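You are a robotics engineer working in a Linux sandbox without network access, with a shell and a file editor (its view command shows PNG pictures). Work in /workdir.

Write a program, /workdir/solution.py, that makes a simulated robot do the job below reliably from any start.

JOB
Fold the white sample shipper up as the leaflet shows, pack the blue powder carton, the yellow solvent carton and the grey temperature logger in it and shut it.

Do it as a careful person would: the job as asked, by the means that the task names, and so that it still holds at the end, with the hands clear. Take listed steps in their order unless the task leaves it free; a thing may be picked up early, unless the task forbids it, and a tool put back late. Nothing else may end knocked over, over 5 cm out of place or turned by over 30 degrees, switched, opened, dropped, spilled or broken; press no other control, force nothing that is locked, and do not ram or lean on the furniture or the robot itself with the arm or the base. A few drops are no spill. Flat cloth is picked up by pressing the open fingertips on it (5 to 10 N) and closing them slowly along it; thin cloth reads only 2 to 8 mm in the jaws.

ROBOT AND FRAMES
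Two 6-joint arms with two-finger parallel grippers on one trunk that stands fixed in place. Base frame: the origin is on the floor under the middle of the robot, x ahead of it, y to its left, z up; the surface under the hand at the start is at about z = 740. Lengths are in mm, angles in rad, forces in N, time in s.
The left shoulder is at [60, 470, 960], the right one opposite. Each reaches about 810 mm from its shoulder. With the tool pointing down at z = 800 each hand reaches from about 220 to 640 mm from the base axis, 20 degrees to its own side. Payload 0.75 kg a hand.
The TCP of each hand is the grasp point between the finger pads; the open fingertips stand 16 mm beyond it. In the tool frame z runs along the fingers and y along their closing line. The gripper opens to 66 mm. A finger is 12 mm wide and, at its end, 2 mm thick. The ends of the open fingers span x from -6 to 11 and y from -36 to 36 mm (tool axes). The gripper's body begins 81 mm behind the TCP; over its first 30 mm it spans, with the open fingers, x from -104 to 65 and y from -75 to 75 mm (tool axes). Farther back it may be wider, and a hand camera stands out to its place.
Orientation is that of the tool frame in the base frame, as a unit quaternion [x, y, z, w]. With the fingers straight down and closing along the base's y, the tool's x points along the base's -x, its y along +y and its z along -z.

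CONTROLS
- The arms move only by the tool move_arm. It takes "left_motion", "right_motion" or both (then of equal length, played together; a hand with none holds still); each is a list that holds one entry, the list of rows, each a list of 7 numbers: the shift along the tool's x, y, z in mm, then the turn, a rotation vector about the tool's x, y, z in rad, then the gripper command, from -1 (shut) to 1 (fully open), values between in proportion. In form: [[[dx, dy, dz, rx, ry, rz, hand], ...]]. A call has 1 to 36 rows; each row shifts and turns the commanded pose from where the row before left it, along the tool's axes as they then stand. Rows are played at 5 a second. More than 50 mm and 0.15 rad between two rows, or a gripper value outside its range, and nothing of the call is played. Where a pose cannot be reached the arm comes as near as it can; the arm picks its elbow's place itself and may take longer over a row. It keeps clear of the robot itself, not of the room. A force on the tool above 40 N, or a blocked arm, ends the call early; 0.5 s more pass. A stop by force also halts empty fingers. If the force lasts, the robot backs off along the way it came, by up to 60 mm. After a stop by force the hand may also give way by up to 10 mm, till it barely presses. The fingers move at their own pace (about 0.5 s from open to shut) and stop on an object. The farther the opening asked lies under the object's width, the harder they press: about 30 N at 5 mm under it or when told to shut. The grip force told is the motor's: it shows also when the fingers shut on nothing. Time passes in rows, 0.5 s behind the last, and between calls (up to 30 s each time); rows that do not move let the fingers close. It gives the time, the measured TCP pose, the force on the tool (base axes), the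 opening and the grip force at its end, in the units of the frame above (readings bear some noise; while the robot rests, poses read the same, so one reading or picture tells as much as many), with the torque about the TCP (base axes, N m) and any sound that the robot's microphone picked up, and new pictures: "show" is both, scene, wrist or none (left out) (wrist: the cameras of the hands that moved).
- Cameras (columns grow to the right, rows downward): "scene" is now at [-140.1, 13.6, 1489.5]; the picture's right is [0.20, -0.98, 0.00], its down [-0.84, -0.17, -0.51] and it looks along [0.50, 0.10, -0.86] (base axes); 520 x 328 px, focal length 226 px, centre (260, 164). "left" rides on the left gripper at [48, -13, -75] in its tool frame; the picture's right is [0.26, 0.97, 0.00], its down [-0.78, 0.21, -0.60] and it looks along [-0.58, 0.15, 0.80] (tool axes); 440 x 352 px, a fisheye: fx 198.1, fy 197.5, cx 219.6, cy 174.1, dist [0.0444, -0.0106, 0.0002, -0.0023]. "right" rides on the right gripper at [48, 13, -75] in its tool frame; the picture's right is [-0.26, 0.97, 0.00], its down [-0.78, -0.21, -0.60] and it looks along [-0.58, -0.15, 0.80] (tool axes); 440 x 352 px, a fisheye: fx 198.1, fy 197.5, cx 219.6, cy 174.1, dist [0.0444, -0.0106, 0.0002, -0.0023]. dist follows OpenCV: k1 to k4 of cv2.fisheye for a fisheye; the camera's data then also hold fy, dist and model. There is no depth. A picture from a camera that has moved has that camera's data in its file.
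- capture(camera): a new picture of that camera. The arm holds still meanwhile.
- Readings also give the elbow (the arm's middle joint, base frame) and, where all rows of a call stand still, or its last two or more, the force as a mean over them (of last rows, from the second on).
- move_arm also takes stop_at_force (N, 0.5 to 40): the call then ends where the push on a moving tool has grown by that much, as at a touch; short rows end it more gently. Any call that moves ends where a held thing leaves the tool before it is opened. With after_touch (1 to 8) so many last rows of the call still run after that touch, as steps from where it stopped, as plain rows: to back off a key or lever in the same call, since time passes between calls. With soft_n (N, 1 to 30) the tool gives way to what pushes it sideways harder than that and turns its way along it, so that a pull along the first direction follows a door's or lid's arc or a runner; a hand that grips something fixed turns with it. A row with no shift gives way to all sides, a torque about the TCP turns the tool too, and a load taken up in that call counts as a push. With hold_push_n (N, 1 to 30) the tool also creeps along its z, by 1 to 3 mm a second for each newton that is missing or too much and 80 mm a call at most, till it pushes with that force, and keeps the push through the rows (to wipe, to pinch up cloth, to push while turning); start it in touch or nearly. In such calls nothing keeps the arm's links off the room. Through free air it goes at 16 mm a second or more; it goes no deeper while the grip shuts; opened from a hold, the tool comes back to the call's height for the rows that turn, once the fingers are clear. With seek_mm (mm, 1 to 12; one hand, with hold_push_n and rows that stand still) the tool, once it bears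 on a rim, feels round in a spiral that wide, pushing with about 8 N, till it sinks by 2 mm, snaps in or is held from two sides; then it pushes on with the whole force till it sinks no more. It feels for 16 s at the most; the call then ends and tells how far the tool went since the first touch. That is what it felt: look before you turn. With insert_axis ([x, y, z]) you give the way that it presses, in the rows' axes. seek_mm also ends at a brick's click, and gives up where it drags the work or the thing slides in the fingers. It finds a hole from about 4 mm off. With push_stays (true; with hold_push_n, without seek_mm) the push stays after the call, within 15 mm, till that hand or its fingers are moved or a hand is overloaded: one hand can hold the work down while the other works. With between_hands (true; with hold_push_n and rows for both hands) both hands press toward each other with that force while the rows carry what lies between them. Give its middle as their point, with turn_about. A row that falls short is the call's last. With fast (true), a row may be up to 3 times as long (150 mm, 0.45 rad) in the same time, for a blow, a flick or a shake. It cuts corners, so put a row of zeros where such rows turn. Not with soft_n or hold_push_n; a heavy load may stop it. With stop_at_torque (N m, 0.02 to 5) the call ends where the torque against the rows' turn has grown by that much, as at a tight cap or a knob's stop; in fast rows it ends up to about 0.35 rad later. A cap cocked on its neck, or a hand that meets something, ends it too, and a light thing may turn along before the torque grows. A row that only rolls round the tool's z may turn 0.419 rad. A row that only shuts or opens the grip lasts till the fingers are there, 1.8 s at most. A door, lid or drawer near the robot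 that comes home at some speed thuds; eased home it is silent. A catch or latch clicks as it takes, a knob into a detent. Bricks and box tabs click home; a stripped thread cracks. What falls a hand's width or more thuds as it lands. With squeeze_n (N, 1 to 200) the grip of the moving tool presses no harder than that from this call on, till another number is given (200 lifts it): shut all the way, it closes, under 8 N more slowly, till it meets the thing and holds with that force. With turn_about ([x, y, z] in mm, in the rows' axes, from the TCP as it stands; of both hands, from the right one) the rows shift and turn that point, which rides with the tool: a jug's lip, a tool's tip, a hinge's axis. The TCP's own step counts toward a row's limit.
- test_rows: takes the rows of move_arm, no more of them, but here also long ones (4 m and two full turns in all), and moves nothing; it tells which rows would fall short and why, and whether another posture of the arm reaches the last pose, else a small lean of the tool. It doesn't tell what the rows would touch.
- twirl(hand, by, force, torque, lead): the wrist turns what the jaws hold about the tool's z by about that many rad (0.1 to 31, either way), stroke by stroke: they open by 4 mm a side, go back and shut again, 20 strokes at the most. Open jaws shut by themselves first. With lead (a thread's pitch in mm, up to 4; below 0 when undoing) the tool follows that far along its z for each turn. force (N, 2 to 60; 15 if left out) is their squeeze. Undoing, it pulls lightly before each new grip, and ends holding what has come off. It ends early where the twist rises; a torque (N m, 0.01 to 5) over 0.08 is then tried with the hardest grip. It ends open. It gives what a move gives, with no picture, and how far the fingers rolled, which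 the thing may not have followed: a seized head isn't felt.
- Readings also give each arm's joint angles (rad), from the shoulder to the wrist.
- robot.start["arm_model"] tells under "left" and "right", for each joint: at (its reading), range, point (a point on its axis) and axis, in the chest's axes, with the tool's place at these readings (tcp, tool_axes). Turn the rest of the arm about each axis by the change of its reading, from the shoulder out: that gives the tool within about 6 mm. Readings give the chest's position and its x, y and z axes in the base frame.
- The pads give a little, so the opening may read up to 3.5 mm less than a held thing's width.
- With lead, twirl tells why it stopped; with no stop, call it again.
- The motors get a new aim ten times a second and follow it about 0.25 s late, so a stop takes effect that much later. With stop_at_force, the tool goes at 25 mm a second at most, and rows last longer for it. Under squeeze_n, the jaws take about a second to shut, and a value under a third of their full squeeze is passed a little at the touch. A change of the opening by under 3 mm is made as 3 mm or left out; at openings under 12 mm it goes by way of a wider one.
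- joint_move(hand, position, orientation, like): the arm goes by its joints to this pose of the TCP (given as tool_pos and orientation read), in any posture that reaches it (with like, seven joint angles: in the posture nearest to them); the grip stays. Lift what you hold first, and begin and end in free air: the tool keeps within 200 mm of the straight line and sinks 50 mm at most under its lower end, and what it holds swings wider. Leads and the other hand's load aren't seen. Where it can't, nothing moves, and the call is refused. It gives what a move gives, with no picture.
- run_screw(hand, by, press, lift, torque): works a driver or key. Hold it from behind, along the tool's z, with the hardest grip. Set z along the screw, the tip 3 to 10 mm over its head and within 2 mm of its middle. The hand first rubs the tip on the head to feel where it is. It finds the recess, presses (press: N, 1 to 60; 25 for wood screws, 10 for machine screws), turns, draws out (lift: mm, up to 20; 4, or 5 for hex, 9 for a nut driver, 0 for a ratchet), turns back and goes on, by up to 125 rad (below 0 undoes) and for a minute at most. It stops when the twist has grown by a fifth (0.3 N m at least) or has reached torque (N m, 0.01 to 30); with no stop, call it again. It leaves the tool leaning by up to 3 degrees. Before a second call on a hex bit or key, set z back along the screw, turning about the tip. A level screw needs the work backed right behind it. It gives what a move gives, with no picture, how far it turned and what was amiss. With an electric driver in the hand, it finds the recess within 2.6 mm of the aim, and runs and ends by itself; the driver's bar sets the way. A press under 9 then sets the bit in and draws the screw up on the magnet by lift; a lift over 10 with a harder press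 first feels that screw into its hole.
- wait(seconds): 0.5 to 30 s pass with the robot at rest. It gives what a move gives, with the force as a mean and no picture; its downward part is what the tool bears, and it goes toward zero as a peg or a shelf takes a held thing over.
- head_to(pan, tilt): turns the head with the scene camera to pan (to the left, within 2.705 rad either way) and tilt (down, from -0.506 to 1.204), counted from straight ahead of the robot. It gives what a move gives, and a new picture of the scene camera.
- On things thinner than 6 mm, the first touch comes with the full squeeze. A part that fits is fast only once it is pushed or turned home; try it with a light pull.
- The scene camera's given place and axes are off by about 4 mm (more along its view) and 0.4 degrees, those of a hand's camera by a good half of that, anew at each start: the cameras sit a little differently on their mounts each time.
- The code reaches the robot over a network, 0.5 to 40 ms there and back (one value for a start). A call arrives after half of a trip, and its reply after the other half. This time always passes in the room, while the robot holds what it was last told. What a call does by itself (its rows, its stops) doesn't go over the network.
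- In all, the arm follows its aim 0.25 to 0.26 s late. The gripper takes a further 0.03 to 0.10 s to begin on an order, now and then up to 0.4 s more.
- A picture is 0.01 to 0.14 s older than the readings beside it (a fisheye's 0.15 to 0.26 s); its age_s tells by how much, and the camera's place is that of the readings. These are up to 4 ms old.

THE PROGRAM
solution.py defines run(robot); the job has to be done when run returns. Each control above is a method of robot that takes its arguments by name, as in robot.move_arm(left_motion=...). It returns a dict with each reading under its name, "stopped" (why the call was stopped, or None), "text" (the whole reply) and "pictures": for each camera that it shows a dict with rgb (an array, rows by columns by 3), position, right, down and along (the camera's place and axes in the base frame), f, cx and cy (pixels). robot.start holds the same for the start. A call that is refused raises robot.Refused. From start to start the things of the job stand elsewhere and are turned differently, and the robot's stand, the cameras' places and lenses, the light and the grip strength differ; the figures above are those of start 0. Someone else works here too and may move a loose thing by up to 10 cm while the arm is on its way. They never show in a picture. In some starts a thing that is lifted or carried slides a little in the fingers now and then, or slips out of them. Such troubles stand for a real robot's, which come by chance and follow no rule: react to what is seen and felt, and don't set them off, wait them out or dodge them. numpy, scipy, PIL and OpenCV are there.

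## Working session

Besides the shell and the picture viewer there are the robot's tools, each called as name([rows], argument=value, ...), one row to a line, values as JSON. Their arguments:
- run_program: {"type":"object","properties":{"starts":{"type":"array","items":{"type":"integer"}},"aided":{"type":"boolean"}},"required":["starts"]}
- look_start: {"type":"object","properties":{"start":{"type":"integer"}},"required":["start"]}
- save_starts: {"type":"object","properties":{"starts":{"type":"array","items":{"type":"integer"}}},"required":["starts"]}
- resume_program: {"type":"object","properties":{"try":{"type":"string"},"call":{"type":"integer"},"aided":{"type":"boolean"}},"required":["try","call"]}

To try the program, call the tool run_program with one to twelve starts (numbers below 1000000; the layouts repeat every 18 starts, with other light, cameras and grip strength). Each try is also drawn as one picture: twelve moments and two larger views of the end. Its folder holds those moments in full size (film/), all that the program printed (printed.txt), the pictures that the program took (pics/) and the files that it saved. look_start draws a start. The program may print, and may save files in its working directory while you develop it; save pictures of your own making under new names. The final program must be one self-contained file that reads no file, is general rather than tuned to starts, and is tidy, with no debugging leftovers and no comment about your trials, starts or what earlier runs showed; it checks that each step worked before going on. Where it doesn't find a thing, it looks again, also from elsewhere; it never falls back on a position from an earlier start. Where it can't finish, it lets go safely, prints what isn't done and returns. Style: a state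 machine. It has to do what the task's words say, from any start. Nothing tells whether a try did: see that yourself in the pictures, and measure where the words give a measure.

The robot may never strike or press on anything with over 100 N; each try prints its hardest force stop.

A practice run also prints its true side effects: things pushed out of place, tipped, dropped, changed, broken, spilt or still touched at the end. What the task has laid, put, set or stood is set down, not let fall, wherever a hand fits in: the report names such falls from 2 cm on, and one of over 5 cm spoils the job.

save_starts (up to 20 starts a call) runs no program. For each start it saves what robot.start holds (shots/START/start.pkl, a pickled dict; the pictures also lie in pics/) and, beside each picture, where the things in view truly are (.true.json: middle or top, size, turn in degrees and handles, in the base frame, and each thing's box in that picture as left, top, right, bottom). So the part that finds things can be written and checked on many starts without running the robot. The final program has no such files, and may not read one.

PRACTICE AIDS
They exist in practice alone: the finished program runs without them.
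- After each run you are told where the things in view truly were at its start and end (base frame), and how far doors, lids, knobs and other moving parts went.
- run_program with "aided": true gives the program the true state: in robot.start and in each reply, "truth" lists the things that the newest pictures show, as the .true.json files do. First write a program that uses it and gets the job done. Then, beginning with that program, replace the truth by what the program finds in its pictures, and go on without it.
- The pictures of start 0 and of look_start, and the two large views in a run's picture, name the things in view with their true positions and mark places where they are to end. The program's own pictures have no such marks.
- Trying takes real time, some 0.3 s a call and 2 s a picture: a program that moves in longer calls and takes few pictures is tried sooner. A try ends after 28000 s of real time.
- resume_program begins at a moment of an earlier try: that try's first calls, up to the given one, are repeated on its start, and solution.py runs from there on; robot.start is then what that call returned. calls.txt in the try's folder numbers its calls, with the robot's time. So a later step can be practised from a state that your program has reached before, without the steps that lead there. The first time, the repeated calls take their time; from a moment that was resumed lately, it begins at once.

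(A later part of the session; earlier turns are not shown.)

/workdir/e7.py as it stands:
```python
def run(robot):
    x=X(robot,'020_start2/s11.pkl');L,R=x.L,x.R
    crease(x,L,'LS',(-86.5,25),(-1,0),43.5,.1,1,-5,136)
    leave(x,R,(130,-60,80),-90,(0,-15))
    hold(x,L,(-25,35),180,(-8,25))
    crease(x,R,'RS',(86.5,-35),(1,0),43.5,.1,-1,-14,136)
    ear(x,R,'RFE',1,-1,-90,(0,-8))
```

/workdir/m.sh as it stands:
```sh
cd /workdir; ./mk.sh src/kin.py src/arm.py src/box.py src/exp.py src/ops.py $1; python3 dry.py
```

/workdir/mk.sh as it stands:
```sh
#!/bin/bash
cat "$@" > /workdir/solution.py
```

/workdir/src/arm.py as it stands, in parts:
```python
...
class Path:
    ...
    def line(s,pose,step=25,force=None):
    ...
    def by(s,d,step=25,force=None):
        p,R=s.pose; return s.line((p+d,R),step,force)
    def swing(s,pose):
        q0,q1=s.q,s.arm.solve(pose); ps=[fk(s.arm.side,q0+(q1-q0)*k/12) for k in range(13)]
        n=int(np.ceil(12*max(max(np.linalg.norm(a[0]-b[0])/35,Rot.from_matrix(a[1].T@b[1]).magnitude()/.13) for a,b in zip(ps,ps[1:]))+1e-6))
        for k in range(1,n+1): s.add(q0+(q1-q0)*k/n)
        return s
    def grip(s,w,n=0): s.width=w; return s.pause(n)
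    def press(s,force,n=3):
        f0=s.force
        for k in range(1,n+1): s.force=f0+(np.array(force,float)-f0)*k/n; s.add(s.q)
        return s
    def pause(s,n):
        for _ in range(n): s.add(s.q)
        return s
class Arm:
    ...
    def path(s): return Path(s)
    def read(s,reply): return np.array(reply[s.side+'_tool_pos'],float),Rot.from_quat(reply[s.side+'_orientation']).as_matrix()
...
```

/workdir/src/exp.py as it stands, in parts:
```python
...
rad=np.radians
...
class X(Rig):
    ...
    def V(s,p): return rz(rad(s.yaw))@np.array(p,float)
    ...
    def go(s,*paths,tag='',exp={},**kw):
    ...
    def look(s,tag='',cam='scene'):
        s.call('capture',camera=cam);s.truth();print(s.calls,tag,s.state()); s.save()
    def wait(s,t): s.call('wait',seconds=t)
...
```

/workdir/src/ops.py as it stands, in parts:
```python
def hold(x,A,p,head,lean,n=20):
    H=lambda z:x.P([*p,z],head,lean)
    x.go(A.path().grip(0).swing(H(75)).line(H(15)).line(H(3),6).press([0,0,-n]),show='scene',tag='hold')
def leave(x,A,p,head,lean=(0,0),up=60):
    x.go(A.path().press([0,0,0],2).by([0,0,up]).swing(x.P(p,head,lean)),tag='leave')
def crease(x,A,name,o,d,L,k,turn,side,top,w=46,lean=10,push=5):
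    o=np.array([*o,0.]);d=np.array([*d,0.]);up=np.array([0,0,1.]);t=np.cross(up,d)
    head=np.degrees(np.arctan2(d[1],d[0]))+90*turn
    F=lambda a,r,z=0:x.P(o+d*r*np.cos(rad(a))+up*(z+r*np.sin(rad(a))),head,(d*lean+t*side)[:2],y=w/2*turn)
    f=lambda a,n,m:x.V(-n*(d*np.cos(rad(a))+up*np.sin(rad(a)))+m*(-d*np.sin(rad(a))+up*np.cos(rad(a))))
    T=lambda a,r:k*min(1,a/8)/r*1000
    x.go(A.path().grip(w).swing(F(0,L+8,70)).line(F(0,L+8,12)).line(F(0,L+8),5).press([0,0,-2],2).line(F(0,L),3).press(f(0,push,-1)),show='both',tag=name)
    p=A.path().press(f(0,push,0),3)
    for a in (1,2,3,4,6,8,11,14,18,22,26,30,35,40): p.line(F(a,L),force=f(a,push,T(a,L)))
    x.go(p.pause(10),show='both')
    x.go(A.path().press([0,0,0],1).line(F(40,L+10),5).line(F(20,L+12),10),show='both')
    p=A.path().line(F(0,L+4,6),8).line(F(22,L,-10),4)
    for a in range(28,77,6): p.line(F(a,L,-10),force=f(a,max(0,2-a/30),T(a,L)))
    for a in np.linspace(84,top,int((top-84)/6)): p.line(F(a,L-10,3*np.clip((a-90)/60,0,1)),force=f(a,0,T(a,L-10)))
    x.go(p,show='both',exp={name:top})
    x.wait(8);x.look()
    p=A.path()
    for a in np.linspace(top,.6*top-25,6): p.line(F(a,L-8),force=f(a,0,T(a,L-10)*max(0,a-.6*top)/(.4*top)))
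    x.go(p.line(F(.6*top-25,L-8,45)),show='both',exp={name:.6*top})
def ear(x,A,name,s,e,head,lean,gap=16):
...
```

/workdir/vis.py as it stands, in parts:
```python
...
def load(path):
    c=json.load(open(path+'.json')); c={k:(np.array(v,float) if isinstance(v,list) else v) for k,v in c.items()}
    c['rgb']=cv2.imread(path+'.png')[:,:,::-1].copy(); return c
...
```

View /workdir/start0/pics/000_scene.png

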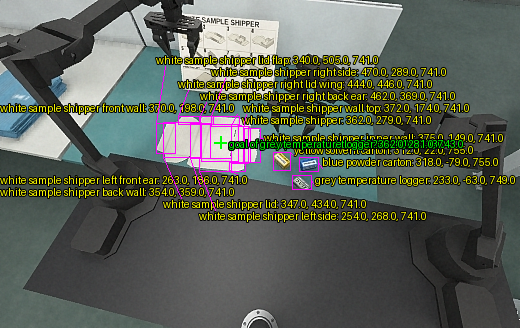

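```bash
cd /workdir && ls pics start0 start0/pics runs/023_start2 runs/023_start2/pics | head -120; cat runs/023_start2/printed.txt; cat shots/2/pics/000_scene.true.json | python3 -c "
import json,sys
d=json.load(sys.stdin)
for t in d['things']: print(t)
"
```

```text
pics:

runs/023_start2:
calls.txt
film
film.png
pics
printed.txt
s12.pkl
s13.pkl
s14.pkl
s15.pkl
s16.pkl
s17.pkl
s18.pkl
s19.pkl
s20.pkl
s21.pkl
s22.pkl
s23.pkl
s25.pkl
s26.pkl
s27.pkl
s28.pkl
s29.pkl
s30.pkl
s31.pkl
s32.pkl
s33.pkl
s34.pkl
s35.pkl
s36.pkl
solution.py

runs/023_start2/pics:
016_scene.json
016_scene.png
017_left.json
017_left.png
017_scene.json
017_scene.png
018_left.json
018_left.png
018_scene.json
018_scene.png
019_left.json
019_left.png
019_scene.json
019_scene.png
020_left.json
020_left.png
020_scene.json
020_scene.png
021_left.json
021_left.png
021_scene.json
021_scene.png
022_left.json
022_left.png
022_scene.json
022_scene.png
023_left.json
023_left.png
023_scene.json
023_scene.png
024_left.json
024_left.png
024_scene.json
024_scene.png
025_left.json
025_left.png
025_scene.json
025_scene.png
026_left.json
026_left.png
026_scene.json
026_scene.png
027_left.json
027_left.png
027_scene.json
027_scene.png
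028_left.json
028_left.png
028_scene.json
028_scene.png
030_left.json
030_left.png
030_scene.json
030_scene.png
031_left.json
031_left.png
031_scene.json
031_scene.png
032_left.json
032_left.png
032_scene.json
032_scene.png
033_left.json
033_left.png
033_scene.json
033_scene.png
034_left.json
034_left.png
034_scene.json
034_scene.png
035_left.json
035_left.png
035_scene.json
035_scene.png
036_left.json
036_left.png
036_scene.json
036_scene.png
037_left.json
037_left.png
037_scene.json
037_scene.png
038_left.json
038_left.png
038_scene.json
12 (10, -5, 5, 2.3)  l err[ 0.9  1.1 -0.6] F[-12.   5.   6.] w46.6 | [410. -14.] -21.0  
13   l err[ 1.2  1.  -0.5] F[-16.   9.   6.] w47.0 | [410. -14.] -21.0  
14 (1, array([-1.,  1., -1.]))  l err[ 1.1  1.1 -1.1] F[-15.   6.  -2.] w47.0 | [410. -14.] -21.0  
15 (2, array([-1.,  0., -1.]))  l err[ 1.4  1.3 -1.7] F[-9.  5. -6.] w47.0 | [410. -14.] -21.0  
16 (3, array([-1. , -0.9, -1. ]))  l err[ 1.3  0.8 -1.9] F[-8.  4. -6.] w47.4 | [410. -14.] -21.0  LS=1
17 (4, array([-1., -1., -1.]))  l err[ 1.5  0.7 -2.4] F[-6.  0. -7.] w47.4 | [410. -14.] -21.0  LS=1
18 (6, array([-1., -1., -1.]))  l err[ 1.2  0.7 -2.3] F[-7.  1. -9.] w47.0 | [410. -14.] -21.0  LS=3
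19 (8, array([-1., -1., -1.]))  l err[ 1.4  1.  -1.2] F[-7.  0. -9.] w47.0 | [410. -14.] -21.0  LS=6
20 (11, array([-1., -1., -1.]))  l err[ 1.3  0.9 -2.6] F[-8.  1. -9.] w47.0 | [410. -14.] -21.0  LS=8
21 (14, array([-1., -1., -1.]))  l err[ 0.9  1.1 -2.3] F[-9.  1. -8.] w47.0 | [410. -14.] -21.0  LS=11
22 (18, array([-1., -1., -1.]))  l err[ 0.6  0.8 -3.7] F[-7. -0. -9.] w47.0 | [410. -14.] -21.0  LS=14
23 (22, array([-1., -1., -1.]))  l err[5.5 1.7 2. ] F[-1.  0. -6.] w45.9 | [410. -14.] -21.0  
25 (10, 0, 8, 0)  l err[ 2.2  1.3 -0.5] F[-19.  11.   6.] w47.4 | [410. -14.] -21.0  
26   l err[ 2.5  1.4 -0.5] F[-13.   5.   7.] w47.4 | [411. -15.] -21.0  
27 (1, array([-1.,  1., -1.]))  l err[ 1.3  1.9 -1.3] F[-20.   9.   5.] w47.4 | [411. -15.] -21.0  
28 (2, array([-1.,  1., -1.]))  l err[ 1.   2.  -1.8] F[-13.   5.  -1.] w47.4 | [411. -15.] -21.0  
29 (3, array([-1. ,  0.1, -1. ]))  l err[ 1.8  1.9 -1.8] F[-9.  1. -6.] w47.4 | [411. -15.] -21.0  LS=1
30 (4, array([-1. , -0.8, -1. ]))  l err[ 1.7  2.3 -1.8] F[-11.   4.  -7.] w47.4 | [411. -15.] -21.0  LS=2
31 (6, array([-1., -1., -1.]))  l err[ 1.7  2.3 -2.9] F[-8.  1. -8.] w47.4 | [411. -15.] -21.0  LS=2
32 (8, array([-1., -1., -1.]))  l err[ 1.7  2.3 -4.2] F[-6. -1. -8.] w47.4 | [411. -15.] -21.0  LS=3
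33 (11, array([-1., -1., -1.]))  l err[ 1.7  2.5 -5. ] F[-5. -2. -8.] w47.4 | [412. -15.] -21.0  LS=5
34 (14, array([-1., -1., -1.]))  l err[ 0.3  2.2 -5.8] F[-9.  1. -9.] w47.4 | [412. -15.] -22.0  LS=7
35 (18, array([-1., -1., -1.]))  l err[-0.1  0.9 -5.5] F[ 4. -9. -8.] w47.4 | [412. -15.] -22.0  LS=11
36 (22, array([-1. , -1. ,  0.3]))  l err[-0.   2.1 -6.6] F[-9.  1. -9.] w47.0 | [413. -15.] -22.0  LS=14
{'name': 'white sample shipper', 'centre': [431.0, 125.0, 741.0], 'size': [173.0, 118.0, 3.0], 'yaw': -23.0, 'tilt': 0, 'foot_top_z': [740.0, 743.0], 'box': [156, 154, 194, 190]}
{'name': 'blue powder carton', 'centre': [351.0, -355.0, 755.0], 'size': [58.0, 32.0, 31.0], 'yaw': -36.0, 'tilt': 0, 'foot_top_z': [740.0, 771.0], 'box': [284, 141, 294, 157]}
{'name': 'white sample shipper inside', 'top': [432.0, 127.0, 743.0], 'size': [146.0, 81.0], 'yaw': -23.0}
{'name': 'yellow solvent carton', 'centre': [403.0, -133.0, 755.0], 'size': [58.0, 32.0, 31.0], 'yaw': 165.0, 'tilt': 0, 'foot_top_z': [740.0, 771.0], 'box': [232, 148, 241, 164]}
{'name': 'grey temperature logger', 'centre': [309.0, -78.0, 749.0], 'size': [62.0, 34.0, 18.0], 'yaw': -129.0, 'tilt': 0, 'foot_top_z': [740.0, 758.0], 'box': [223, 172, 240, 184]}
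{'name': 'white sample shipper left front ear', 'centre': [300.0, 91.0, 741.0], 'handles': [[300.0, 68.0, 741.0]], 'moves': 'turns', 'axis': [-0.92, 0.39, 0.0], 'pivot': [309.0, 116.0, 741.0], 'now': -0.0, 'shut_open': [90.0, 0.0], 'box': [183, 191, 199, 200]}
{'name': 'white sample shipper left side', 'centre': [332.0, 167.0, 741.0], 'moves': 'turns', 'axis': [0.39, 0.92, 0.0], 'pivot': [352.0, 159.0, 741.0], 'now': 0.0, 'shut_open': [90.0, 0.0], 'box': [153, 190, 185, 200]}
{'name': 'white sample shipper front wall', 'centre': [400.0, 51.0, 741.0], 'moves': 'turns', 'axis': [-0.92, 0.39, 0.0], 'pivot': [408.0, 71.0, 741.0], 'now': -0.0, 'shut_open': [90.0, 0.0], 'box': [186, 154, 204, 191]}
{'name': 'white sample shipper wall top', 'centre': [390.0, 28.0, 741.0], 'moves': 'turns', 'axis': [-0.92, 0.39, 0.0], 'pivot': [392.0, 31.0, 741.0], 'now': -0.0, 'shut_open': [90.0, 0.0], 'box': [197, 155, 205, 190]}
{'name': 'white sample shipper inner wall', 'centre': [381.0, 5.0, 741.0], 'handles': [[376.0, -7.0, 741.0]], 'moves': 'turns', 'axis': [-0.92, 0.39, 0.0], 'pivot': [389.0, 25.0, 741.0], 'now': 0.0, 'shut_open': [90.0, 0.0], 'box': [198, 155, 215, 190]}
{'name': 'white sample shipper left back ear', 'centre': [363.0, 241.0, 741.0], 'handles': [[378.0, 254.0, 741.0]], 'moves': 'turns', 'axis': [0.92, -0.39, 0.0], 'pivot': [353.0, 219.0, 741.0], 'now': 0.0, 'shut_open': [90.0, 0.0], 'box': [141, 190, 156, 200]}
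{'name': 'white sample shipper back wall', 'centre': [463.0, 200.0, 741.0], 'moves': 'turns', 'axis': [0.92, -0.39, 0.0], 'pivot': [454.0, 180.0, 741.0], 'now': -0.0, 'shut_open': [90.0, 0.0], 'box': [144, 154, 167, 190]}
{'name': 'white sample shipper right front ear', 'centre': [499.0, 7.0, 741.0], 'handles': [[487.0, -11.0, 741.0]], 'moves': 'turns', 'axis': [-0.92, 0.39, 0.0], 'pivot': [510.0, 32.0, 741.0], 'now': -0.0, 'shut_open': [90.0, 0.0], 'box': [193, 147, 207, 154]}
{'name': 'white sample shipper right side', 'centre': [531.0, 83.0, 741.0], 'moves': 'turns', 'axis': [-0.39, -0.92, 0.0], 'pivot': [511.0, 92.0, 741.0], 'now': 0.0, 'shut_open': [90.0, 0.0], 'box': [168, 147, 195, 155]}
{'name': 'white sample shipper left lid wing', 'centre': [403.0, 310.0, 741.0], 'handles': [[397.0, 323.0, 741.0]], 'moves': 'turns', 'axis': [0.39, 0.92, 0.0], 'pivot': [417.0, 301.0, 741.0], 'now': 0.0, 'shut_open': [90.0, 0.0], 'box': [119, 188, 143, 197]}
{'name': 'white sample shipper lid', 'centre': [492.0, 269.0, 741.0], 'moves': 'turns', 'axis': [0.92, -0.39, 0.0], 'pivot': [471.0, 219.0, 741.0], 'now': -0.0, 'shut_open': [90.0, 0.0], 'box': [118, 154, 156, 189]}
```

```bash
cd /workdir
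cat > e9.py <<'E'
def run(robot):
    x=X(robot,'020_start2/s11.pkl');L,R=x.L,x.R
    A=L;o=np.array([-86.5,25,0]);d=np.array([-1.,0,0]);up=np.array([0,0,1.]);t=np.cross(up,d);Ln=43.5;w=46
    for lean,side,sq,push,top in ((8,-5,2,3,14),(8,-5,4,6,45)):
        F=lambda a,r,z=0:x.P(o+d*r*np.cos(rad(a))+up*(z+r*np.sin(rad(a))),270,(d*lean+t*side)[:2],y=w/2)
        f=lambda a,n,m:x.V(-n*(d*np.cos(rad(a))+up*np.sin(rad(a)))+m*(-d*np.sin(rad(a))+up*np.cos(rad(a))))
        x.go(A.path().grip(60).swing(F(0,Ln,40)).line(F(0,Ln,12)).line(F(0,Ln,1),5).press([0,0,-2],2),tag=(lean,side,sq),show='both')
        x.go(A.path().grip(0).press(f(0,push,-1),6),show='both',squeeze_n=sq);print(x.last['left_finger_force'])
        p=A.path()
        for a in (1,2,4,7,10,14): p.line(F(a,Ln),force=f(a,push,2.3*min(1,a/8)))
        x.go(p,show='both')
        if top>14:
            p=A.path()
            for a in range(20,top+1,5): p.line(F(a,Ln),force=f(a,push,2.3*min(1,a/8)))
            x.go(p,show='both')
            x.go(A.path().pause(15),show='both')
        x.go(A.path().grip(66).press([0,0,0],4).by([0,0,20]),squeeze_n=200,show='both')
E
./m.sh e9.py
```

```text
12 (8, -5, 2) ['l'] 18 hands (52.7, 'rail', 'rail') low 86 xmin 234 q3 1.54 q5 0.67 dq 0.13 q6 [2.2] []
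13  ['l'] 6 hands (57.3, 'rail', 'rail') low 86 xmin 234 q3 1.63 q5 0.67 dq 0.00 q6 [2.2] []
0.1
14  ['l'] 6 hands (54.7, 'rail', 'rail') low 86 xmin 234 q3 1.62 q5 0.67 dq 0.01 q6 [2.2] []
15  ['l'] 5 hands (54.7, 'rail', 'rail') low 96 xmin 235 q3 1.62 q5 0.70 dq 0.05 q6 [2.2] []
16 (8, -5, 4) ['l'] 8 hands (55.8, 'rail', 'rail') low 86 xmin 234 q3 1.62 q5 0.67 dq 0.03 q6 [2.2] []
17  ['l'] 6 hands (57.3, 'rail', 'rail') low 86 xmin 234 q3 1.63 q5 0.67 dq 0.00 q6 [2.2] []
0.1
18  ['l'] 6 hands (54.7, 'rail', 'rail') low 86 xmin 234 q3 1.62 q5 0.67 dq 0.01 q6 [2.2] []
19  ['l'] 6 hands (50.0, 'rail', 'rail') low 100 xmin 236 q3 1.57 q5 0.71 dq 0.01 q6 [2.2] []
20  ['l'] 15 hands (50.2, 'rail', 'rail') low 116 xmin 246 q3 1.57 q5 0.77 dq 0.00 q6 [2.2] []
21  ['l'] 5 hands (50.2, 'rail', 'rail') low 116 xmin 246 q3 1.57 q5 0.77 dq 0.05 q6 [2.2] []
```

resume_program(try="020_start2", call=11, aided=true)

```text
start 2: the program ran to its end; ended at 58 s after 10 calls; force stops 0; side effects: shipper is still touched; picture: runs/024_start2/film.png
truly, at the start (base frame, mm): white sample shipper middle [431.0, 125.0, 741.0], turned -23.0 degrees; blue powder carton middle [351.0, -355.0, 755.0], turned -36.0 degrees; white sample shipper inside top [432.0, 127.0, 743.0], turned -23.0 degrees; yellow solvent carton middle [403.0, -133.0, 755.0], turned 165.0 degrees; grey temperature logger middle [309.0, -78.0, 749.0], turned -129.0 degrees; white sample shipper left front ear middle [300.0, 91.0, 741.0], turned to -0.0 degrees (shut 90.0, open 0.0); white sample shipper left side middle [332.0, 167.0, 741.0], turned to 0.0 degrees (shut 90.0, open 0.0); white sample shipper front wall middle [400.0, 51.0, 741.0], turned to -0.0 degrees (shut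 90.0, open 0.0); white sample shipper wall top middle [390.0, 28.0, 741.0], turned to -0.0 degrees (shut 90.0, open 0.0); white sample shipper inner wall middle [381.0, 5.0, 741.0], turned to 0.0 degrees (shut 90.0, open 0.0); white sample shipper left back ear middle [363.0, 241.0, 741.0], turned to 0.0 degrees (shut 90.0, open 0.0); white sample shipper back wall middle [463.0, 200.0, 741.0], turned to -0.0 degrees (shut 90.0, open 0.0); white sample shipper right front ear middle [499.0, 7.0, 741.0], turned to -0.0 degrees (shut 90.0, open 0.0); white sample shipper right side middle [531.0, 83.0, 741.0], turned to 0.0 degrees (shut 90.0, open 0.0); white sample shipper left lid wing middle [403.0, 310.0, 741.0], turned to 0.0 degrees (shut 90.0, open 0.0); white sample shipper lid middle [492.0, 269.0, 741.0], turned to -0.0 degrees (shut 90.0, open 0.0)
truly, at the end (base frame, mm): white sample shipper middle [412.0, -15.0, 741.0], turned -22.0 degrees; blue powder carton middle [351.0, -355.0, 755.0], turned -36.0 degrees; white sample shipper inside top [413.0, -13.0, 743.0], turned -22.0 degrees; yellow solvent carton middle [453.0, -346.0, 755.0], turned -180.0 degrees; grey temperature logger middle [450.0, -278.0, 749.0], turned -180.0 degrees; white sample shipper front wall middle [382.0, -89.0, 742.0], turned to 0.0 degrees (shut 90.0, open 0.0); white sample shipper left side middle [312.0, 26.0, 746.0], turned to 11.9 degrees (shut 90.0, open 0.0); white sample shipper wall top middle [372.0, -112.0, 742.0], turned to 0.0 degrees (shut 90.0, open 0.0); white sample shipper left back ear middle [343.0, 100.0, 746.0], turned to 0.1 degrees (shut 90.0, open 0.0); white sample shipper right side middle [512.0, -55.0, 741.0], turned to 0.0 degrees (shut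 90.0, open 0.0); white sample shipper right front ear middle [481.0, -132.0, 742.0], turned to 0.0 degrees (shut 90.0, open 0.0); white sample shipper inner wall middle [363.0, -135.0, 742.0], turned to 0.0 degrees (shut 90.0, open 0.0); white sample shipper back wall middle [442.0, 60.0, 741.0], turned to 0.0 degrees (shut 90.0, open 0.0); white sample shipper left front ear middle [281.0, -51.0, 746.0], turned to 0.0 degrees (shut 90.0, open 0.0); white sample shipper right back ear middle [542.0, 19.0, 742.0], turned to 0.1 degrees (shut 90.0, open 0.0); white sample shipper left lid wing middle [381.0, 169.0, 742.0], turned to 0.0 degrees (shut 90.0, open 0.0)
truly, parts that move: white sample shipper left front ear turns from 90 (shut) to 0 (open) degrees: -0 at the start, -0 to -0 on the way, 0 at the end; white sample shipper left side turns from 90 (shut) to 0 (open) degrees: 0 at the start, 0 to 36.4 on the way, 11.9 at the end; white sample shipper front wall turns from 90 (shut) to 0 (open) degrees: -0 at the start, -0 to -0 on the way, 0 at the end; white sample shipper wall top turns from 90 (shut) to 0 (open) degrees: -0 at the start, -0 to -0 on the way, 0 at the end; white sample shipper inner wall turns from 90 (shut) to 0 (open) degrees: 0 at the start, 0 to 0 on the way, 0 at the end; white sample shipper left back ear turns from 90 (shut) to 0 (open) degrees: 0 at the start, 0 to 0.1 on the way, 0.1 at the end; white sample shipper back wall turns from 90 (shut) to 0 (open) degrees: -0 at the start, -0 to -0 on the way, 0 at the end; white sample shipper right front ear turns from 90 (shut) to 0 (open) degrees: -0 at the start, -0 to -0 on the way, 0 at the end
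12 (8, -5, 2)  l err[ 0.8  0.1 -0.7] F[ 2. -1.  8.] w59.9 | [410. -14.] -21.0  
13   l err[-1.  -0.1 -1.1] F[-10.   6.  12.] w54.8 | [410. -14.] -21.0  
1.9
14   l err[ 7.2 -0.4  6.4] F[-1.  0. -6.] w32.2 | [410. -14.] -21.0  
15   l err[ 4.7 -1.7  2.8] F[ 8. -6. -6.] w65.9 | [410. -14.] -21.0  
16 (8, -5, 4)  l err[ 0.5 -0.7 -0.3] F[-0. -0.  7.] w59.9 | [410. -14.] -21.0  
17   l err[ 0.4 -0.1 -1.3] F[-12.   5.   8.] w45.1 | [410. -14.] -21.0  
3.4
18   l err[-0.2  0.3 -3.8] F[-10.   2.  -9.] w45.1 | [410. -14.] -21.0  LS=10
19   l err[-1.6  2.9 -5.4] F[-8.  3. -6.] w45.1 | [412. -14.] -22.0  LS=36
20   l err[10.1  4.2  3.2] F[ 1. -1. -5.] w0.0 | [412. -15.] -22.0  LS=12
21   l err[3.6 1.  0.1] F[ 2. -1. -7.] w65.9 | [412. -15.] -22.0  LS=12
```

```bash
cd /workdir
python3 - <<'E'
s=open('/workdir/src/ops.py').read()
i=s.index('def crease');j=s.index('def ear')
new='''class Edge:
    def __init__(s,x,A,o,d,L,k,turn,side,lean=8,sq=4):
        s.x,s.A,s.L,s.k,s.turn,s.sq=x,A,L,k,turn,sq
        s.o=np.array([*o,0.]);s.d=np.array([*d,0.]);s.up=np.array([0,0,1.]);t=np.cross(s.up,s.d)
        s.head=np.degrees(np.arctan2(d[1],d[0]))+90*turn;s.lean=(s.d*lean+t*side)[:2]
    def at(s,u,z,w=46): return s.x.P(s.o+s.d*u+s.up*z,s.head,s.lean,y=w/2*s.turn)
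    def F(s,a,r,z=0,w=46): return s.at(r*np.cos(rad(a)),z+r*np.sin(rad(a)),w)
    def f(s,a,n,m): return s.x.V(-n*(s.d*np.cos(rad(a))+s.up*np.sin(rad(a)))+m*(-s.d*np.sin(rad(a))+s.up*np.cos(rad(a))))
    def T(s,a,r): return s.k*min(1,a/8)/r*1000
    def strut(s,a):
        T=s.T(a,s.L);return s.f(a,(2*s.sq-T*np.sin(rad(a)))/np.cos(rad(a)),T)
    def bite(s,first,tag):
        x,A,L=s.x,s.A,s.L;p=A.path().grip(62)
        if first: p.swing(s.at(L,70))
        x.go(p.line(s.at(L,12)).line(s.at(L,1),5).press([0,0,-2],2),squeeze_n=200)
        x.go(A.path().grip(0).press(s.f(0,2*s.sq,-1),6),show='both',squeeze_n=s.sq,tag=tag+' bite')
    def lift(s,top=45,hold=8):
        x,A,L=s.x,s.A,s.L;p=A.path()
        for a in np.array([1.5,4,8,14,22,30,38,45])*top/45: p.line(s.F(a,L),force=s.strut(a))
        x.go(p.pause(hold),show='both',tag='lift')
        x.go(A.path().grip(66).press([0,0,0],2).line(s.F(top,L,0,46)).line(s.at(L+4,L*np.sin(rad(top))*.6)),squeeze_n=200,show='both')
    def stand(s,gap=7):
        x,A,L=s.x,s.A,s.L;p=A.path();a0=np.degrees(gap/L)
        for a in (a0+1.5,a0+4,18,25,32,39,46): p.line(s.F(a,L,-gap),force=s.strut(a)*min(1,(60-a)/30))
        z=L*np.sin(rad(46))-gap
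        x.go(p.line(s.at(1.5+z*.14,z,3),3,force=s.f(80,0,s.T(80,z))).pause(5),show='both',tag='stand')
    def over(s,name,top,hold=8,w=20):
        x,A,L=s.x,s.A,s.L;r=L-11
        G=lambda a:s.F(a,r,1.5-1.5*np.cos(rad(a)),w)
        p=A.path().grip(w).line(s.F(84,r,0,w),6)
        for a in np.linspace(90,top,int((top-84)/7)): p.line(G(a),force=s.f(a,0,s.T(a,r)))
        x.go(p,show='both',exp={name:top},squeeze_n=200,tag='over')
        x.wait(hold);x.look()
        p=A.path()
        for a in np.linspace(top,.6*top-20,6): p.line(G(a),force=s.f(a,0,s.T(a,r)*max(0,a-.6*top)/(.4*top)))
        x.go(p.by([0,0,40]),show='both',exp={name:.6*top})
def crease(x,A,name,o,d,L,k,turn,side,top,**kw):
    E=Edge(x,A,o,d,L,k,turn,side,**kw)
    E.bite(True,name);E.lift();E.bite(False,name);E.stand();E.over(name,top)
'''
open('/workdir/src/ops.py','w').write(s[:i]+new+s[j:])
E
./m.sh e7.py
```

```text
12  ['l'] 19 hands (55.0, 'rail', 'rail') low 86 xmin 234 q3 1.54 q5 0.67 dq 0.13 q6 [2.2] []
13 LS bite ['l'] 6 hands (57.3, 'rail', 'rail') low 86 xmin 234 q3 1.63 q5 0.67 dq 0.00 q6 [2.2] []
14 lift ['l'] 16 hands (50.2, 'rail', 'rail') low 87 xmin 234 q3 1.57 q5 0.67 dq 0.02 q6 [2.2] []
15  ['l'] 4 hands (50.2, 'rail', 'rail') low 104 xmin 230 q3 1.57 q5 0.71 dq 0.07 q6 [2.2] []
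16  ['l'] 6 hands (55.8, 'rail', 'rail') low 86 xmin 234 q3 1.63 q5 0.67 dq 0.02 q6 [2.2] []
17 LS bite ['l'] 6 hands (57.3, 'rail', 'rail') low 86 xmin 234 q3 1.63 q5 0.67 dq 0.00 q6 [2.2] []
18 stand ['l'] 14 hands (44.6, 'rail', 'rail') low 87 xmin 235 q3 1.56 q5 0.68 dq 0.02 q6 [2.2] []
19 over ['l'] 10 hands (31.8, 'rail', 'rail') low 109 xmin 253 q3 1.39 q5 0.77 dq 0.02 q6 [2.2] [('l', -1.0, 'f+1', 'LS')]
22  ['l'] 8 hands (31.8, 'rail', 'rail') low 109 xmin 248 q3 1.39 q5 0.76 dq 0.05 q6 [2.2] []
23 leave ['r'] 15 hands (47.0, 'rail', 'rail') low 58 xmin 369 q3 1.19 q5 0.82 dq 0.10 q6 [-0.7] []
24 hold ['l'] 21 hands (124.0, 'rail', 'd405') low 56 xmin 256 q3 1.42 q5 0.66 dq 0.16 q6 [0.0] []
25  ['r'] 10 hands (39.0, 'd405', 'd405') low 69 xmin 428 q3 0.98 q5 1.03 dq 0.10 q6 [-0.7] []
26 RS bite ['r'] 6 hands (39.0, 'd405', 'd405') low 69 xmin 428 q3 1.01 q5 1.03 dq 0.00 q6 [-0.7] []
27 lift ['r'] 16 hands (38.0, 'd405', 'd405') low 69 xmin 416 q3 1.01 q5 1.03 dq 0.02 q6 [-0.7] []
28  ['r'] 4 hands (41.4, 'd405', 'd405') low 87 xmin 416 q3 0.99 q5 1.05 dq 0.07 q6 [-0.7] []
29  ['r'] 6 hands (39.0, 'd405', 'd405') low 69 xmin 428 q3 1.01 q5 1.03 dq 0.02 q6 [-0.7] []
30 RS bite ['r'] 6 hands (39.0, 'd405', 'd405') low 69 xmin 428 q3 1.01 q5 1.03 dq 0.00 q6 [-0.7] []
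31 stand ['r'] 14 hands (35.5, 'd405', 'd405') low 69 xmin 412 q3 1.01 q5 1.03 dq 0.01 q6 [-0.7] []
32 over ['r'] 10 hands (34.9, 'd405', 'd405') low 92 xmin 378 q3 1.09 q5 0.95 dq 0.02 q6 [-0.6] [('r', -1.6, 'f-1', 'RS')]
35  ['r'] 8 hands (34.9, 'd405', 'd405') low 92 xmin 378 q3 1.05 q5 0.95 dq 0.04 q6 [-0.6] []
36 RFE ['r'] 21 hands (17.6, 'd405', 'd405') low 99 xmin 376 q3 1.09 q5 0.90 dq 0.11 q6 [-0.5] [('r', -6.1, 'f+1', 'RFE')]
37  ['r'] 3 hands (17.6, 'd405', 'd405') low 99 xmin 392 q3 1.08 q5 1.03 dq 0.01 q6 [-0.5] [('r', -6.3, 'f-1', 'RS')]
40  ['r'] 9 hands (17.6, 'd405', 'd405') low 99 xmin 376 q3 1.09 q5 0.92 dq 0.06 q6 [-0.5] []
```

resume_program(try="020_start2", call=11, aided=true)

```text
start 2: the program ran to its end; ended at 122 s after 29 calls; force stops 0; side effects: shipper is still touched; picture: runs/025_start2/film.png
truly, at the start (base frame, mm): white sample shipper middle [431.0, 125.0, 741.0], turned -23.0 degrees; blue powder carton middle [351.0, -355.0, 755.0], turned -36.0 degrees; white sample shipper inside top [432.0, 127.0, 743.0], turned -23.0 degrees; yellow solvent carton middle [403.0, -133.0, 755.0], turned 165.0 degrees; grey temperature logger middle [309.0, -78.0, 749.0], turned -129.0 degrees; white sample shipper left front ear middle [300.0, 91.0, 741.0], turned to -0.0 degrees (shut 90.0, open 0.0); white sample shipper left side middle [332.0, 167.0, 741.0], turned to 0.0 degrees (shut 90.0, open 0.0); white sample shipper front wall middle [400.0, 51.0, 741.0], turned to -0.0 degrees (shut 90.0, open 0.0); white sample shipper wall top middle [390.0, 28.0, 741.0], turned to -0.0 degrees (shut 90.0, open 0.0); white sample shipper inner wall middle [381.0, 5.0, 741.0], turned to 0.0 degrees (shut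 90.0, open 0.0); white sample shipper left back ear middle [363.0, 241.0, 741.0], turned to 0.0 degrees (shut 90.0, open 0.0); white sample shipper back wall middle [463.0, 200.0, 741.0], turned to -0.0 degrees (shut 90.0, open 0.0); white sample shipper right front ear middle [499.0, 7.0, 741.0], turned to -0.0 degrees (shut 90.0, open 0.0); white sample shipper right side middle [531.0, 83.0, 741.0], turned to 0.0 degrees (shut 90.0, open 0.0); white sample shipper left lid wing middle [403.0, 310.0, 741.0], turned to 0.0 degrees (shut 90.0, open 0.0); white sample shipper lid middle [492.0, 269.0, 741.0], turned to -0.0 degrees (shut 90.0, open 0.0)
truly, at the end (base frame, mm): white sample shipper middle [402.0, -18.0, 741.0], turned -28.0 degrees; blue powder carton middle [351.0, -355.0, 755.0], turned -36.0 degrees; white sample shipper inside top [403.0, -16.0, 743.0], turned -28.0 degrees; yellow solvent carton middle [453.0, -346.0, 755.0], turned -180.0 degrees; grey temperature logger middle [450.0, -278.0, 749.0], turned -180.0 degrees; white sample shipper back wall middle [441.0, 54.0, 742.0], turned to 0.4 degrees (shut 90.0, open 0.0); white sample shipper right front ear middle [443.0, -133.0, 763.0], turned to 0.3 degrees (shut 90.0, open 0.0); white sample shipper left back ear middle [360.0, 96.0, 762.0], turned to -0.9 degrees (shut 90.0, open 0.0); white sample shipper left side middle [323.0, 25.0, 763.0], turned to 80.3 degrees (shut 90.0, open 0.0); white sample shipper right side middle [482.0, -60.0, 763.0], turned to 80.7 degrees (shut 90.0, open 0.0); white sample shipper lid middle [476.0, 120.0, 742.0], turned to -0.3 degrees (shut 90.0, open 0.0); white sample shipper front wall middle [364.0, -89.0, 742.0], turned to 0.1 degrees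 (shut 90.0, open 0.0); white sample shipper right back ear middle [520.0, 10.0, 762.0], turned to -1.2 degrees (shut 90.0, open 0.0); white sample shipper wall top middle [353.0, -111.0, 742.0], turned to -0.0 degrees (shut 90.0, open 0.0); white sample shipper inner wall middle [341.0, -132.0, 742.0], turned to 0.6 degrees (shut 90.0, open 0.0); white sample shipper left lid wing middle [391.0, 169.0, 742.0], turned to 0.0 degrees (shut 90.0, open 0.0)
truly, parts that move: white sample shipper left front ear turns from 90 (shut) to 0 (open) degrees: -0 at the start, -4.3 to -0 on the way, -0.9 at the end; white sample shipper left side turns from 90 (shut) to 0 (open) degrees: 0 at the start, 0 to 136.5 on the way, 80.3 at the end; white sample shipper front wall turns from 90 (shut) to 0 (open) degrees: -0 at the start, -0 to 0.2 on the way, 0.1 at the end; white sample shipper wall top turns from 90 (shut) to 0 (open) degrees: -0 at the start, -0 to -0 on the way, -0 at the end; white sample shipper inner wall turns from 90 (shut) to 0 (open) degrees: 0 at the start, 0 to 0.6 on the way, 0.6 at the end; white sample shipper left back ear turns from 90 (shut) to 0 (open) degrees: 0 at the start, -4.3 to 0.1 on the way, -0.9 at the end; white sample shipper back wall turns from 90 (shut) to 0 (open) degrees: -0 at the start, -0 to 0.6 on the way, 0.4 at the end; white sample shipper right front ear turns from 90 (shut) to 0 (open) degrees: -0 at the start, -3.4 to 0.3 on the way, 0.3 at the end
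12   l err[ 0.5  0.1 -0.5] F[-1.  1.  8.] w61.8 
13 LS bite  l err[ 2.8  1.4 -0.6] F[-11.   5.   7.] w50.0 | [410. -14.] -21.0  
14 lift  l err[-1.2  4.2 -7.7] F[-11.   2.  -4.] w47.7 | [412. -15.] -22.0  LS=33
15   l err[ 1.6 -0.9 -1.4] F[10. -7. -5.] w65.9 | [412. -15.] -22.0  LS=11
16   l err[ 2.1 -1.1 -0. ] F[-3.  2.  8.] w61.8 
17 LS bite  l err[ 4.1  2.6 -1.2] F[-12.   5.   7.] w48.8 | [412. -15.] -22.0  LS=11
18 stand  l err[0.6 1.  1.1] F[-19.  10.   5.] w48.8 | [413. -15.] -22.0  LS=49
19 over  l err[-2.4  0.2 -2. ] F[-17.   8.   5.] w21.1 | [413. -15.] -22.0  LFE=-1 LS=135 LBE=-1
21  | [413. -15.] -22.0  LFE=-4 LS=136 LBE=-4
22   l err[-0.5  1.6 -1. ] F[-2.  0. -6.] w20.4 | [413. -15.] -22.0  LFE=-1 LS=80 LBE=-1
23 leave  r err[-1.3 -0.3 -0.6] F[ -9. -15.  -0.] w0.0 
24 hold  l err[ 0.9  1.8 -1. ] F[ 8. -3. 21.] w0.0 | [412. -16.] -23.0  LFE=-1 LS=80 LBE=-1
25   r err[-1.2 -0.5  3.3] F[ 2. -1. 13.] w61.4 
26 RS bite  r err[1.5 0.3 2.2] F[10.  0.  7.] w48.8 | [412. -16.] -23.0  LFE=-1 LS=80 LBE=-1
27 lift  r err[ 2.3 -8.3 -8.7] F[17.  9. -5.] w46.6 | [407. -17.] -25.0  LFE=-1 LS=80 LBE=-1 RS=26
28   r err[-1.6 -0.5 -0.6] F[-10. -15.   2.] w65.9 | [407. -17.] -25.0  LFE=-1 LS=80 LBE=-1 RS=8
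29   r err[-1.4  0.6  3.1] F[ 5.  7. 12.] w61.0 
30 RS bite  r err[-0.6  0.5  2.3] F[ 7. -5.  8.] w48.8 | [407. -17.] -25.0  LFE=-1 LS=80 LBE=-1 RS=8
31 stand  r err[ 4.8 -3.6  1.7] F[15. 13. -4.] w48.5 | [404. -18.] -27.0  LFE=-1 LS=80 LBE=-1 RS=35
32 over  r err[-0.7  1.1  4.4] F[5. 7. 3.] w20.0 | [404. -18.] -27.0  LFE=-1 LS=80 LBE=-1 RFE=-2 RS=136 RBE=-2
34  | [404. -18.] -27.0  LFE=-1 LS=80 LBE=-1 RFE=-3 RS=136 RBE=-3
35   r err[0.5 0.3 2.1] F[-1. -0. -6.] w19.6 | [404. -18.] -27.0  LFE=-1 LS=80 LBE=-1 RFE=-1 RS=80 RBE=-1
36 RFE  r err[ 5.5 -2.5  2. ] F[ -3. -16.   4.] w26.3 | [404. -17.] -27.0  LFE=-1 LS=80 IW=1 LBE=-1 BW=1 RFE=-1 RS=134 RBE=-1
37   r err[ 4.6 -1.9  1.2] F[ -4. -16.   4.] w16.3 | [404. -17.] -27.0  LFE=-1 LS=80 IW=1 LBE=-1 BW=1 RFE=-1 RS=125 RBE=-1
39  | [404. -17.] -27.0  LFE=-1 LS=80 IW=1 LBE=-1 BW=1 RFE=-1 RS=124 RBE=-1
40   r err[1.9 0.7 1.7] F[ 1.  0. -5.] w34.4 | [402. -18.] -28.0  LFE=-1 LS=80 IW=1 LBE=-1 RS=81 RBE=-1
```

```bash
cd /workdir && ls runs/025_start2/pics/*.png | xargs -n1 basename | tr '\n' ' '; cat mont.py
```

```text
016_scene.png 018_left.png 018_scene.png 019_left.png 019_scene.png 020_left.png 020_scene.png 022_left.png 022_scene.png 023_left.png 023_scene.png 024_left.png 024_scene.png 027_scene.png 028_left.png 028_scene.png 030_scene.png 032_right.png 032_scene.png 033_right.png 033_scene.png 034_right.png 034_scene.png 036_right.png 036_scene.png 037_right.png 037_scene.png 038_right.png 038_scene.png 041_scene.png 042_right.png 042_scene.png 043_right.png 043_scene.png 044_right.png 044_scene.png 047_scene.png 048_right.png 048_scene.png import sys,cv2,numpy as np
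d=sys.argv[1];k=float(sys.argv[2]);n=int(sys.argv[3]);ims=[]
for f in sys.argv[4:]:
    im=cv2.imread(f'runs/{d}/pics/{f}.png')
    if 'scene' in f: im=cv2.resize(im[80:230,165:352],(440,352),interpolation=cv2.INTER_CUBIC)
    else: im=im[::-1,::-1]
    im=cv2.resize((255*(im/255.)**.8).astype(np.uint8),None,fx=k,fy=k,interpolation=cv2.INTER_CUBIC);cv2.putText(im,f,(3,14),0,.5,(0,255,255),1);ims.append(im)
while len(ims)%n: ims.append(ims[0]*0)
cv2.imwrite('tmp/a.png',np.vstack([np.hstack(ims[i:i+n]) for i in range(0,len(ims),n)]))
```

```bash
cd /workdir && python3 mont.py 025_start2 1.1 3 023_left 037_right 042_right 043_right 044_right 044_scene
```

```text
(no output)
```

View /workdir/tmp/a.png

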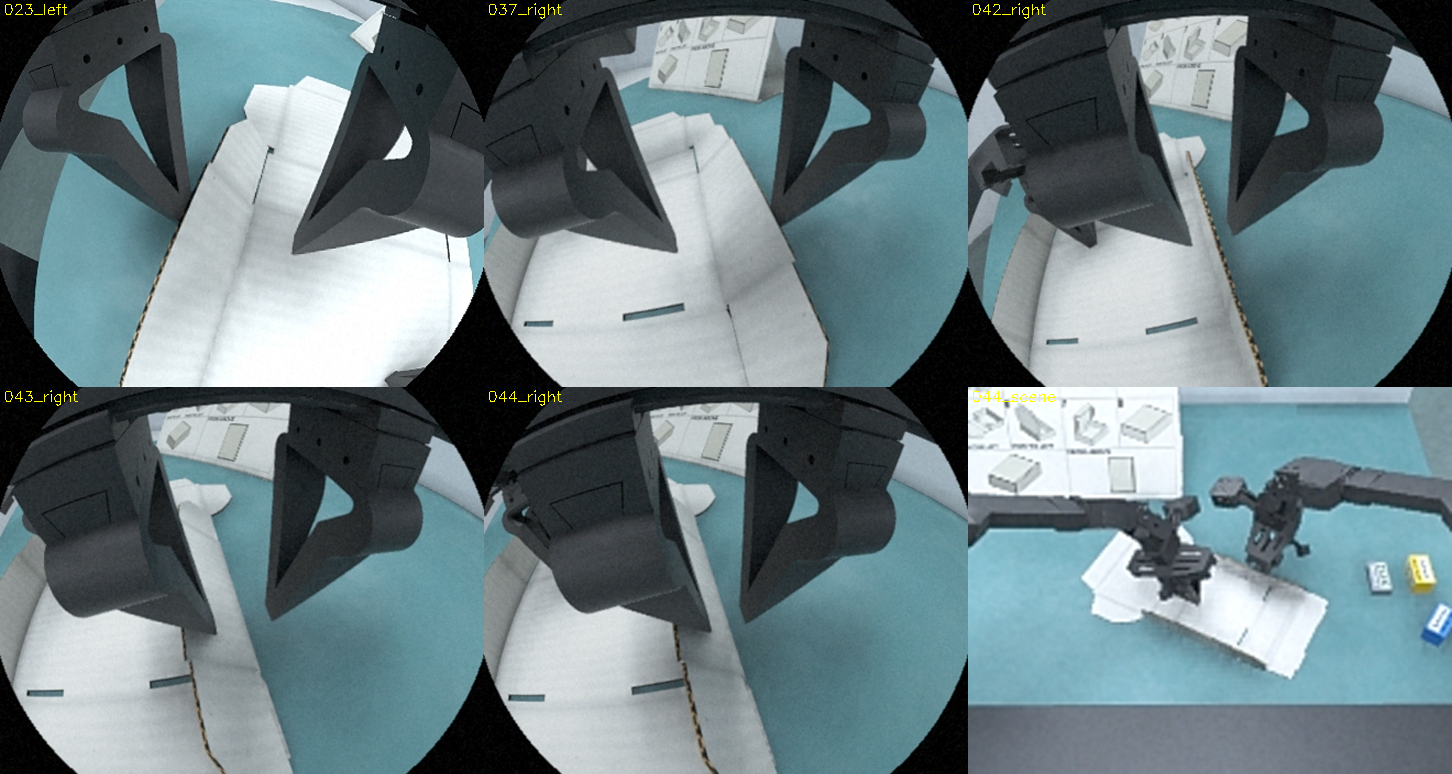

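```bash
cd /workdir
python3 - <<'E'
s=open('/workdir/src/ops.py').read()
j=s.index('def ear')
new='''def ear(x,A,name,s,e,head,r,top,lean=32,z=9,out=16,steps=False):
    def G(b,z=z):
        c,n=np.cos(rad(b)),np.sin(rad(b));off=1.5+2*abs(c)+4*abs(n)
        return x.P([s*(87.5-r*n+off*c),e*(55.7+r*c+off*n),z],head,(s*out*np.clip(1-b/90,-.6,1),e*lean))
    f=lambda b,k=1:x.V(np.array([-s*np.cos(rad(b)),-e*np.sin(rad(b)),0])*80/r*k)
    p=A.path().grip(0).swing(G(-22,70)).line(G(-22),12).line(G(0),8)
    for b in np.linspace(0,top,16)[1:]:
        p.line(G(b),force=f(b))
        if steps and round(b/top*15)%3==0: x.go(p,show='both',tag=(name,round(b)),exp={name:b});p=A.path()
    if not steps: x.go(p,show='both',tag=name,exp={name:top})
    x.wait(8);x.look()
    p=A.path()
    for b in np.linspace(top,.6*top-20,7): p.line(G(b),force=f(b,max(0,b-.6*top)/(.4*top)))
    x.go(p.line(G(b,70)),show='both',exp={name:.6*top})
'''
open('/workdir/src/ops.py','w').write(s[:j]+new)
E
cat > e10.py <<'E'
def run(robot):
    x=X(robot,'025_start2/s35.pkl');L,R=x.L,x.R
    ear(x,R,'RFE',1,-1,-90,43,145,steps=True)
    ear(x,R,'LFE',-1,-1,-90,43,145)
    leave(x,L,(0,130,100),90,(0,20))
    hold(x,R,(0,-5),-90,(0,-25),25)
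    ear(x,L,'LBE',-1,1,90,38,150)
    ear(x,L,'RBE',1,1,90,38,150)
E
./m.sh e10.py
```

```text
36 ('RFE', 29) ['r'] 16 hands (122.8, 'rail', 'd405') low 42 xmin 343 q3 1.33 q5 0.50 dq 0.17 q6 [-1.5] [('r', -5.1, 'f+1', 'RFE')]
37 ('RFE', 58) ['r'] 3 hands (999,) low 46 xmin 324 q3 1.86 q5 0.37 dq 0.05 q6 [-1.4] [('r', -1.1, 'f+1', 'RFE')]
38 ('RFE', 87) ['r'] 3 hands (58.4, 'rail', 'd405') low 49 xmin 317 q3 1.84 q5 0.25 dq 0.09 q6 [-1.2] [('r', 0.1, 'f+1', 'RFE')]
39 ('RFE', 116) ['r'] 3 hands (37.0, 'rail', 'd405') low 49 xmin 317 q3 1.77 q5 0.18 dq 0.17 q6 [-0.8] [('r', 0.1, 'f-1', 'RFE')]
40 ('RFE', 145) ['r'] 3 hands (31.7, 'rail', 'd405') low 46 xmin 323 q3 1.69 q5 0.17 dq 0.19 q6 [-0.3] [('r', 0.6, 'f-1', 'RFE')]
43  ['r'] 10 hands (31.9, 'rail', 'd405') low 46 xmin 317 q3 1.69 q5 0.17 dq 0.26 q6 [-1.0] []Traceback (most recent call last):
  File "/workdir/dry.py", line 28, in <module>
    G['run'](Fake("X(robot,'" in src))
    ~~~~~~~~^^^^^^^^^^^^^^^^^^^^^^^^^^
  File "<string>", line 253, in run
  File "<string>", line 243, in ear
  File "<string>", line 52, in line
Unreachable: wrist flip
```

```bash
cd /workdir && sed -i 's/lean=32,z=9,out=16/lean=12,z=8,out=22/; s/(s\*out\*np.clip(1-b\/90,-.6,1),e\*lean)/(s*out*c,e*lean)/' src/ops.py && sed -i 's/,43,145/,46,145/g; s/,38,150/,41,150/g' e10.py && ./m.sh e10.py
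```

```text
36 ('RFE', 29) ['r'] 15 hands (128.9, 'rail', 'd405') low 65 xmin 371 q3 1.25 q5 0.95 dq 0.08 q6 [-0.8] [('r', -7.4, 'f+1', 'RFE')]
37 ('RFE', 58) ['r'] 3 hands (70.0, 'rail', 'd405') low 69 xmin 349 q3 1.50 q5 0.81 dq 0.06 q6 [-0.7] [('r', -9.3, 'f+1', 'RFE')]
38 ('RFE', 87) ['r'] 3 hands (36.4, 'rail', 'd405') low 76 xmin 332 q3 1.52 q5 0.71 dq 0.10 q6 [-0.4] [('r', -5.8, 'f+1', 'RFE')]
39 ('RFE', 116) ['r'] 3 hands (14.0, 'rail', 'd405') low 75 xmin 326 q3 1.45 q5 0.69 dq 0.11 q6 [-0.1] [('r', -4.6, 'f-1', 'RFE')]
40 ('RFE', 145) ['r'] 3 hands (4.4, 'motor', 'd405') low 68 xmin 327 q3 1.36 q5 0.71 dq 0.09 q6 [0.1] [('r', -0.1, 'f-1', 'RFE')]
43  ['r'] 10 hands (4.4, 'motor', 'd405') low 68 xmin 326 q3 1.36 q5 0.69 dq 0.14 q6 [-0.5] []
44 LFE ['r'] 30 hands (-17.5, 'rail', 'd405') low 65 xmin 140 q3 1.33 q5 0.59 dq 0.18 q6 [-0.5] [('r', -0.1, 'f+1', 'LFE')]
47  ['r'] 10 hands (-17.5, 'rail', 'd405') low 68 xmin 229 q3 1.33 q5 0.60 dq 0.18 q6 [0.1] []
48 leave ['l'] 18 hands (15.7, 'rail', 'd405') low 56 xmin 342 q3 1.13 q5 0.68 dq 0.13 q6 [-1.5] []
49 hold ['r'] 12 hands (26.7, 'd405', 'd405') low 56 xmin 253 q3 1.50 q5 0.44 dq 0.14 q6 [-0.4] [('r', 14.4, 'f+1', 'LFE')]
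50 LBE ['l'] 29 hands (-38.6, 'd405', 'motor') low 65 xmin 245 q3 0.81 q5 0.21 dq 0.17 q6 [-1.3] [('l', -0.1, 'f-1', 'LBE'), ('r', 14.4, 'f+1', 'LFE')]
53  ['l'] 10 hands (-38.6, 'd405', 'motor') low 68 xmin 313 q3 0.81 q5 0.71 dq 0.15 q6 [-1.3] [('r', 14.4, 'f+1', 'LFE')]Traceback (most recent call last):
  File "/workdir/dry.py", line 28, in <module>
    G['run'](Fake("X(robot,'" in src))
    ~~~~~~~~^^^^^^^^^^^^^^^^^^^^^^^^^^
  File "<string>", line 257, in run
  File "<string>", line 241, in ear
  File "<string>", line 58, in swing
  File "<string>", line 75, in solve
Unreachable: left [545.7  11.1 825.7] None
```

```bash
cd /workdir && cat > e10.py <<'E'
def run(robot):
    x=X(robot,'025_start2/s35.pkl');L,R=x.L,x.R
    ear(x,R,'RFE',1,-1,-90,47,145,lean=15,out=0,z=7,steps=True)
E
./m.sh e10.py
```

```text
36 ('RFE', 29) ['r'] 14 hands (63.7, 'rail', 'd405') low 75 xmin 335 q3 1.40 q5 0.57 dq 0.19 q6 [-0.5] [('r', -9.8, 'f+1', 'RFE')]
37 ('RFE', 58) ['r'] 3 hands (44.9, 'rail', 'd405') low 75 xmin 325 q3 1.67 q5 0.57 dq 0.02 q6 [-0.5] [('r', -8.3, 'f+1', 'RFE')]
38 ('RFE', 87) ['r'] 3 hands (33.9, 'rail', 'd405') low 75 xmin 324 q3 1.58 q5 0.59 dq 0.04 q6 [-0.4] [('r', -4.1, 'f+1', 'RFE')]
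39 ('RFE', 116) ['r'] 3 hands (32.8, 'rail', 'd405') low 75 xmin 329 q3 1.46 q5 0.64 dq 0.04 q6 [-0.4] [('r', -6.4, 'f-1', 'RFE')]
40 ('RFE', 145) ['r'] 3 hands (25.5, 'd405', 'd405') low 75 xmin 345 q3 1.32 q5 0.70 dq 0.05 q6 [-0.4] [('r', -6.4, 'f-1', 'RFE')]
43  ['r'] 10 hands (25.5, 'd405', 'd405') low 75 xmin 324 q3 1.32 q5 0.59 dq 0.06 q6 [-0.4] []
```

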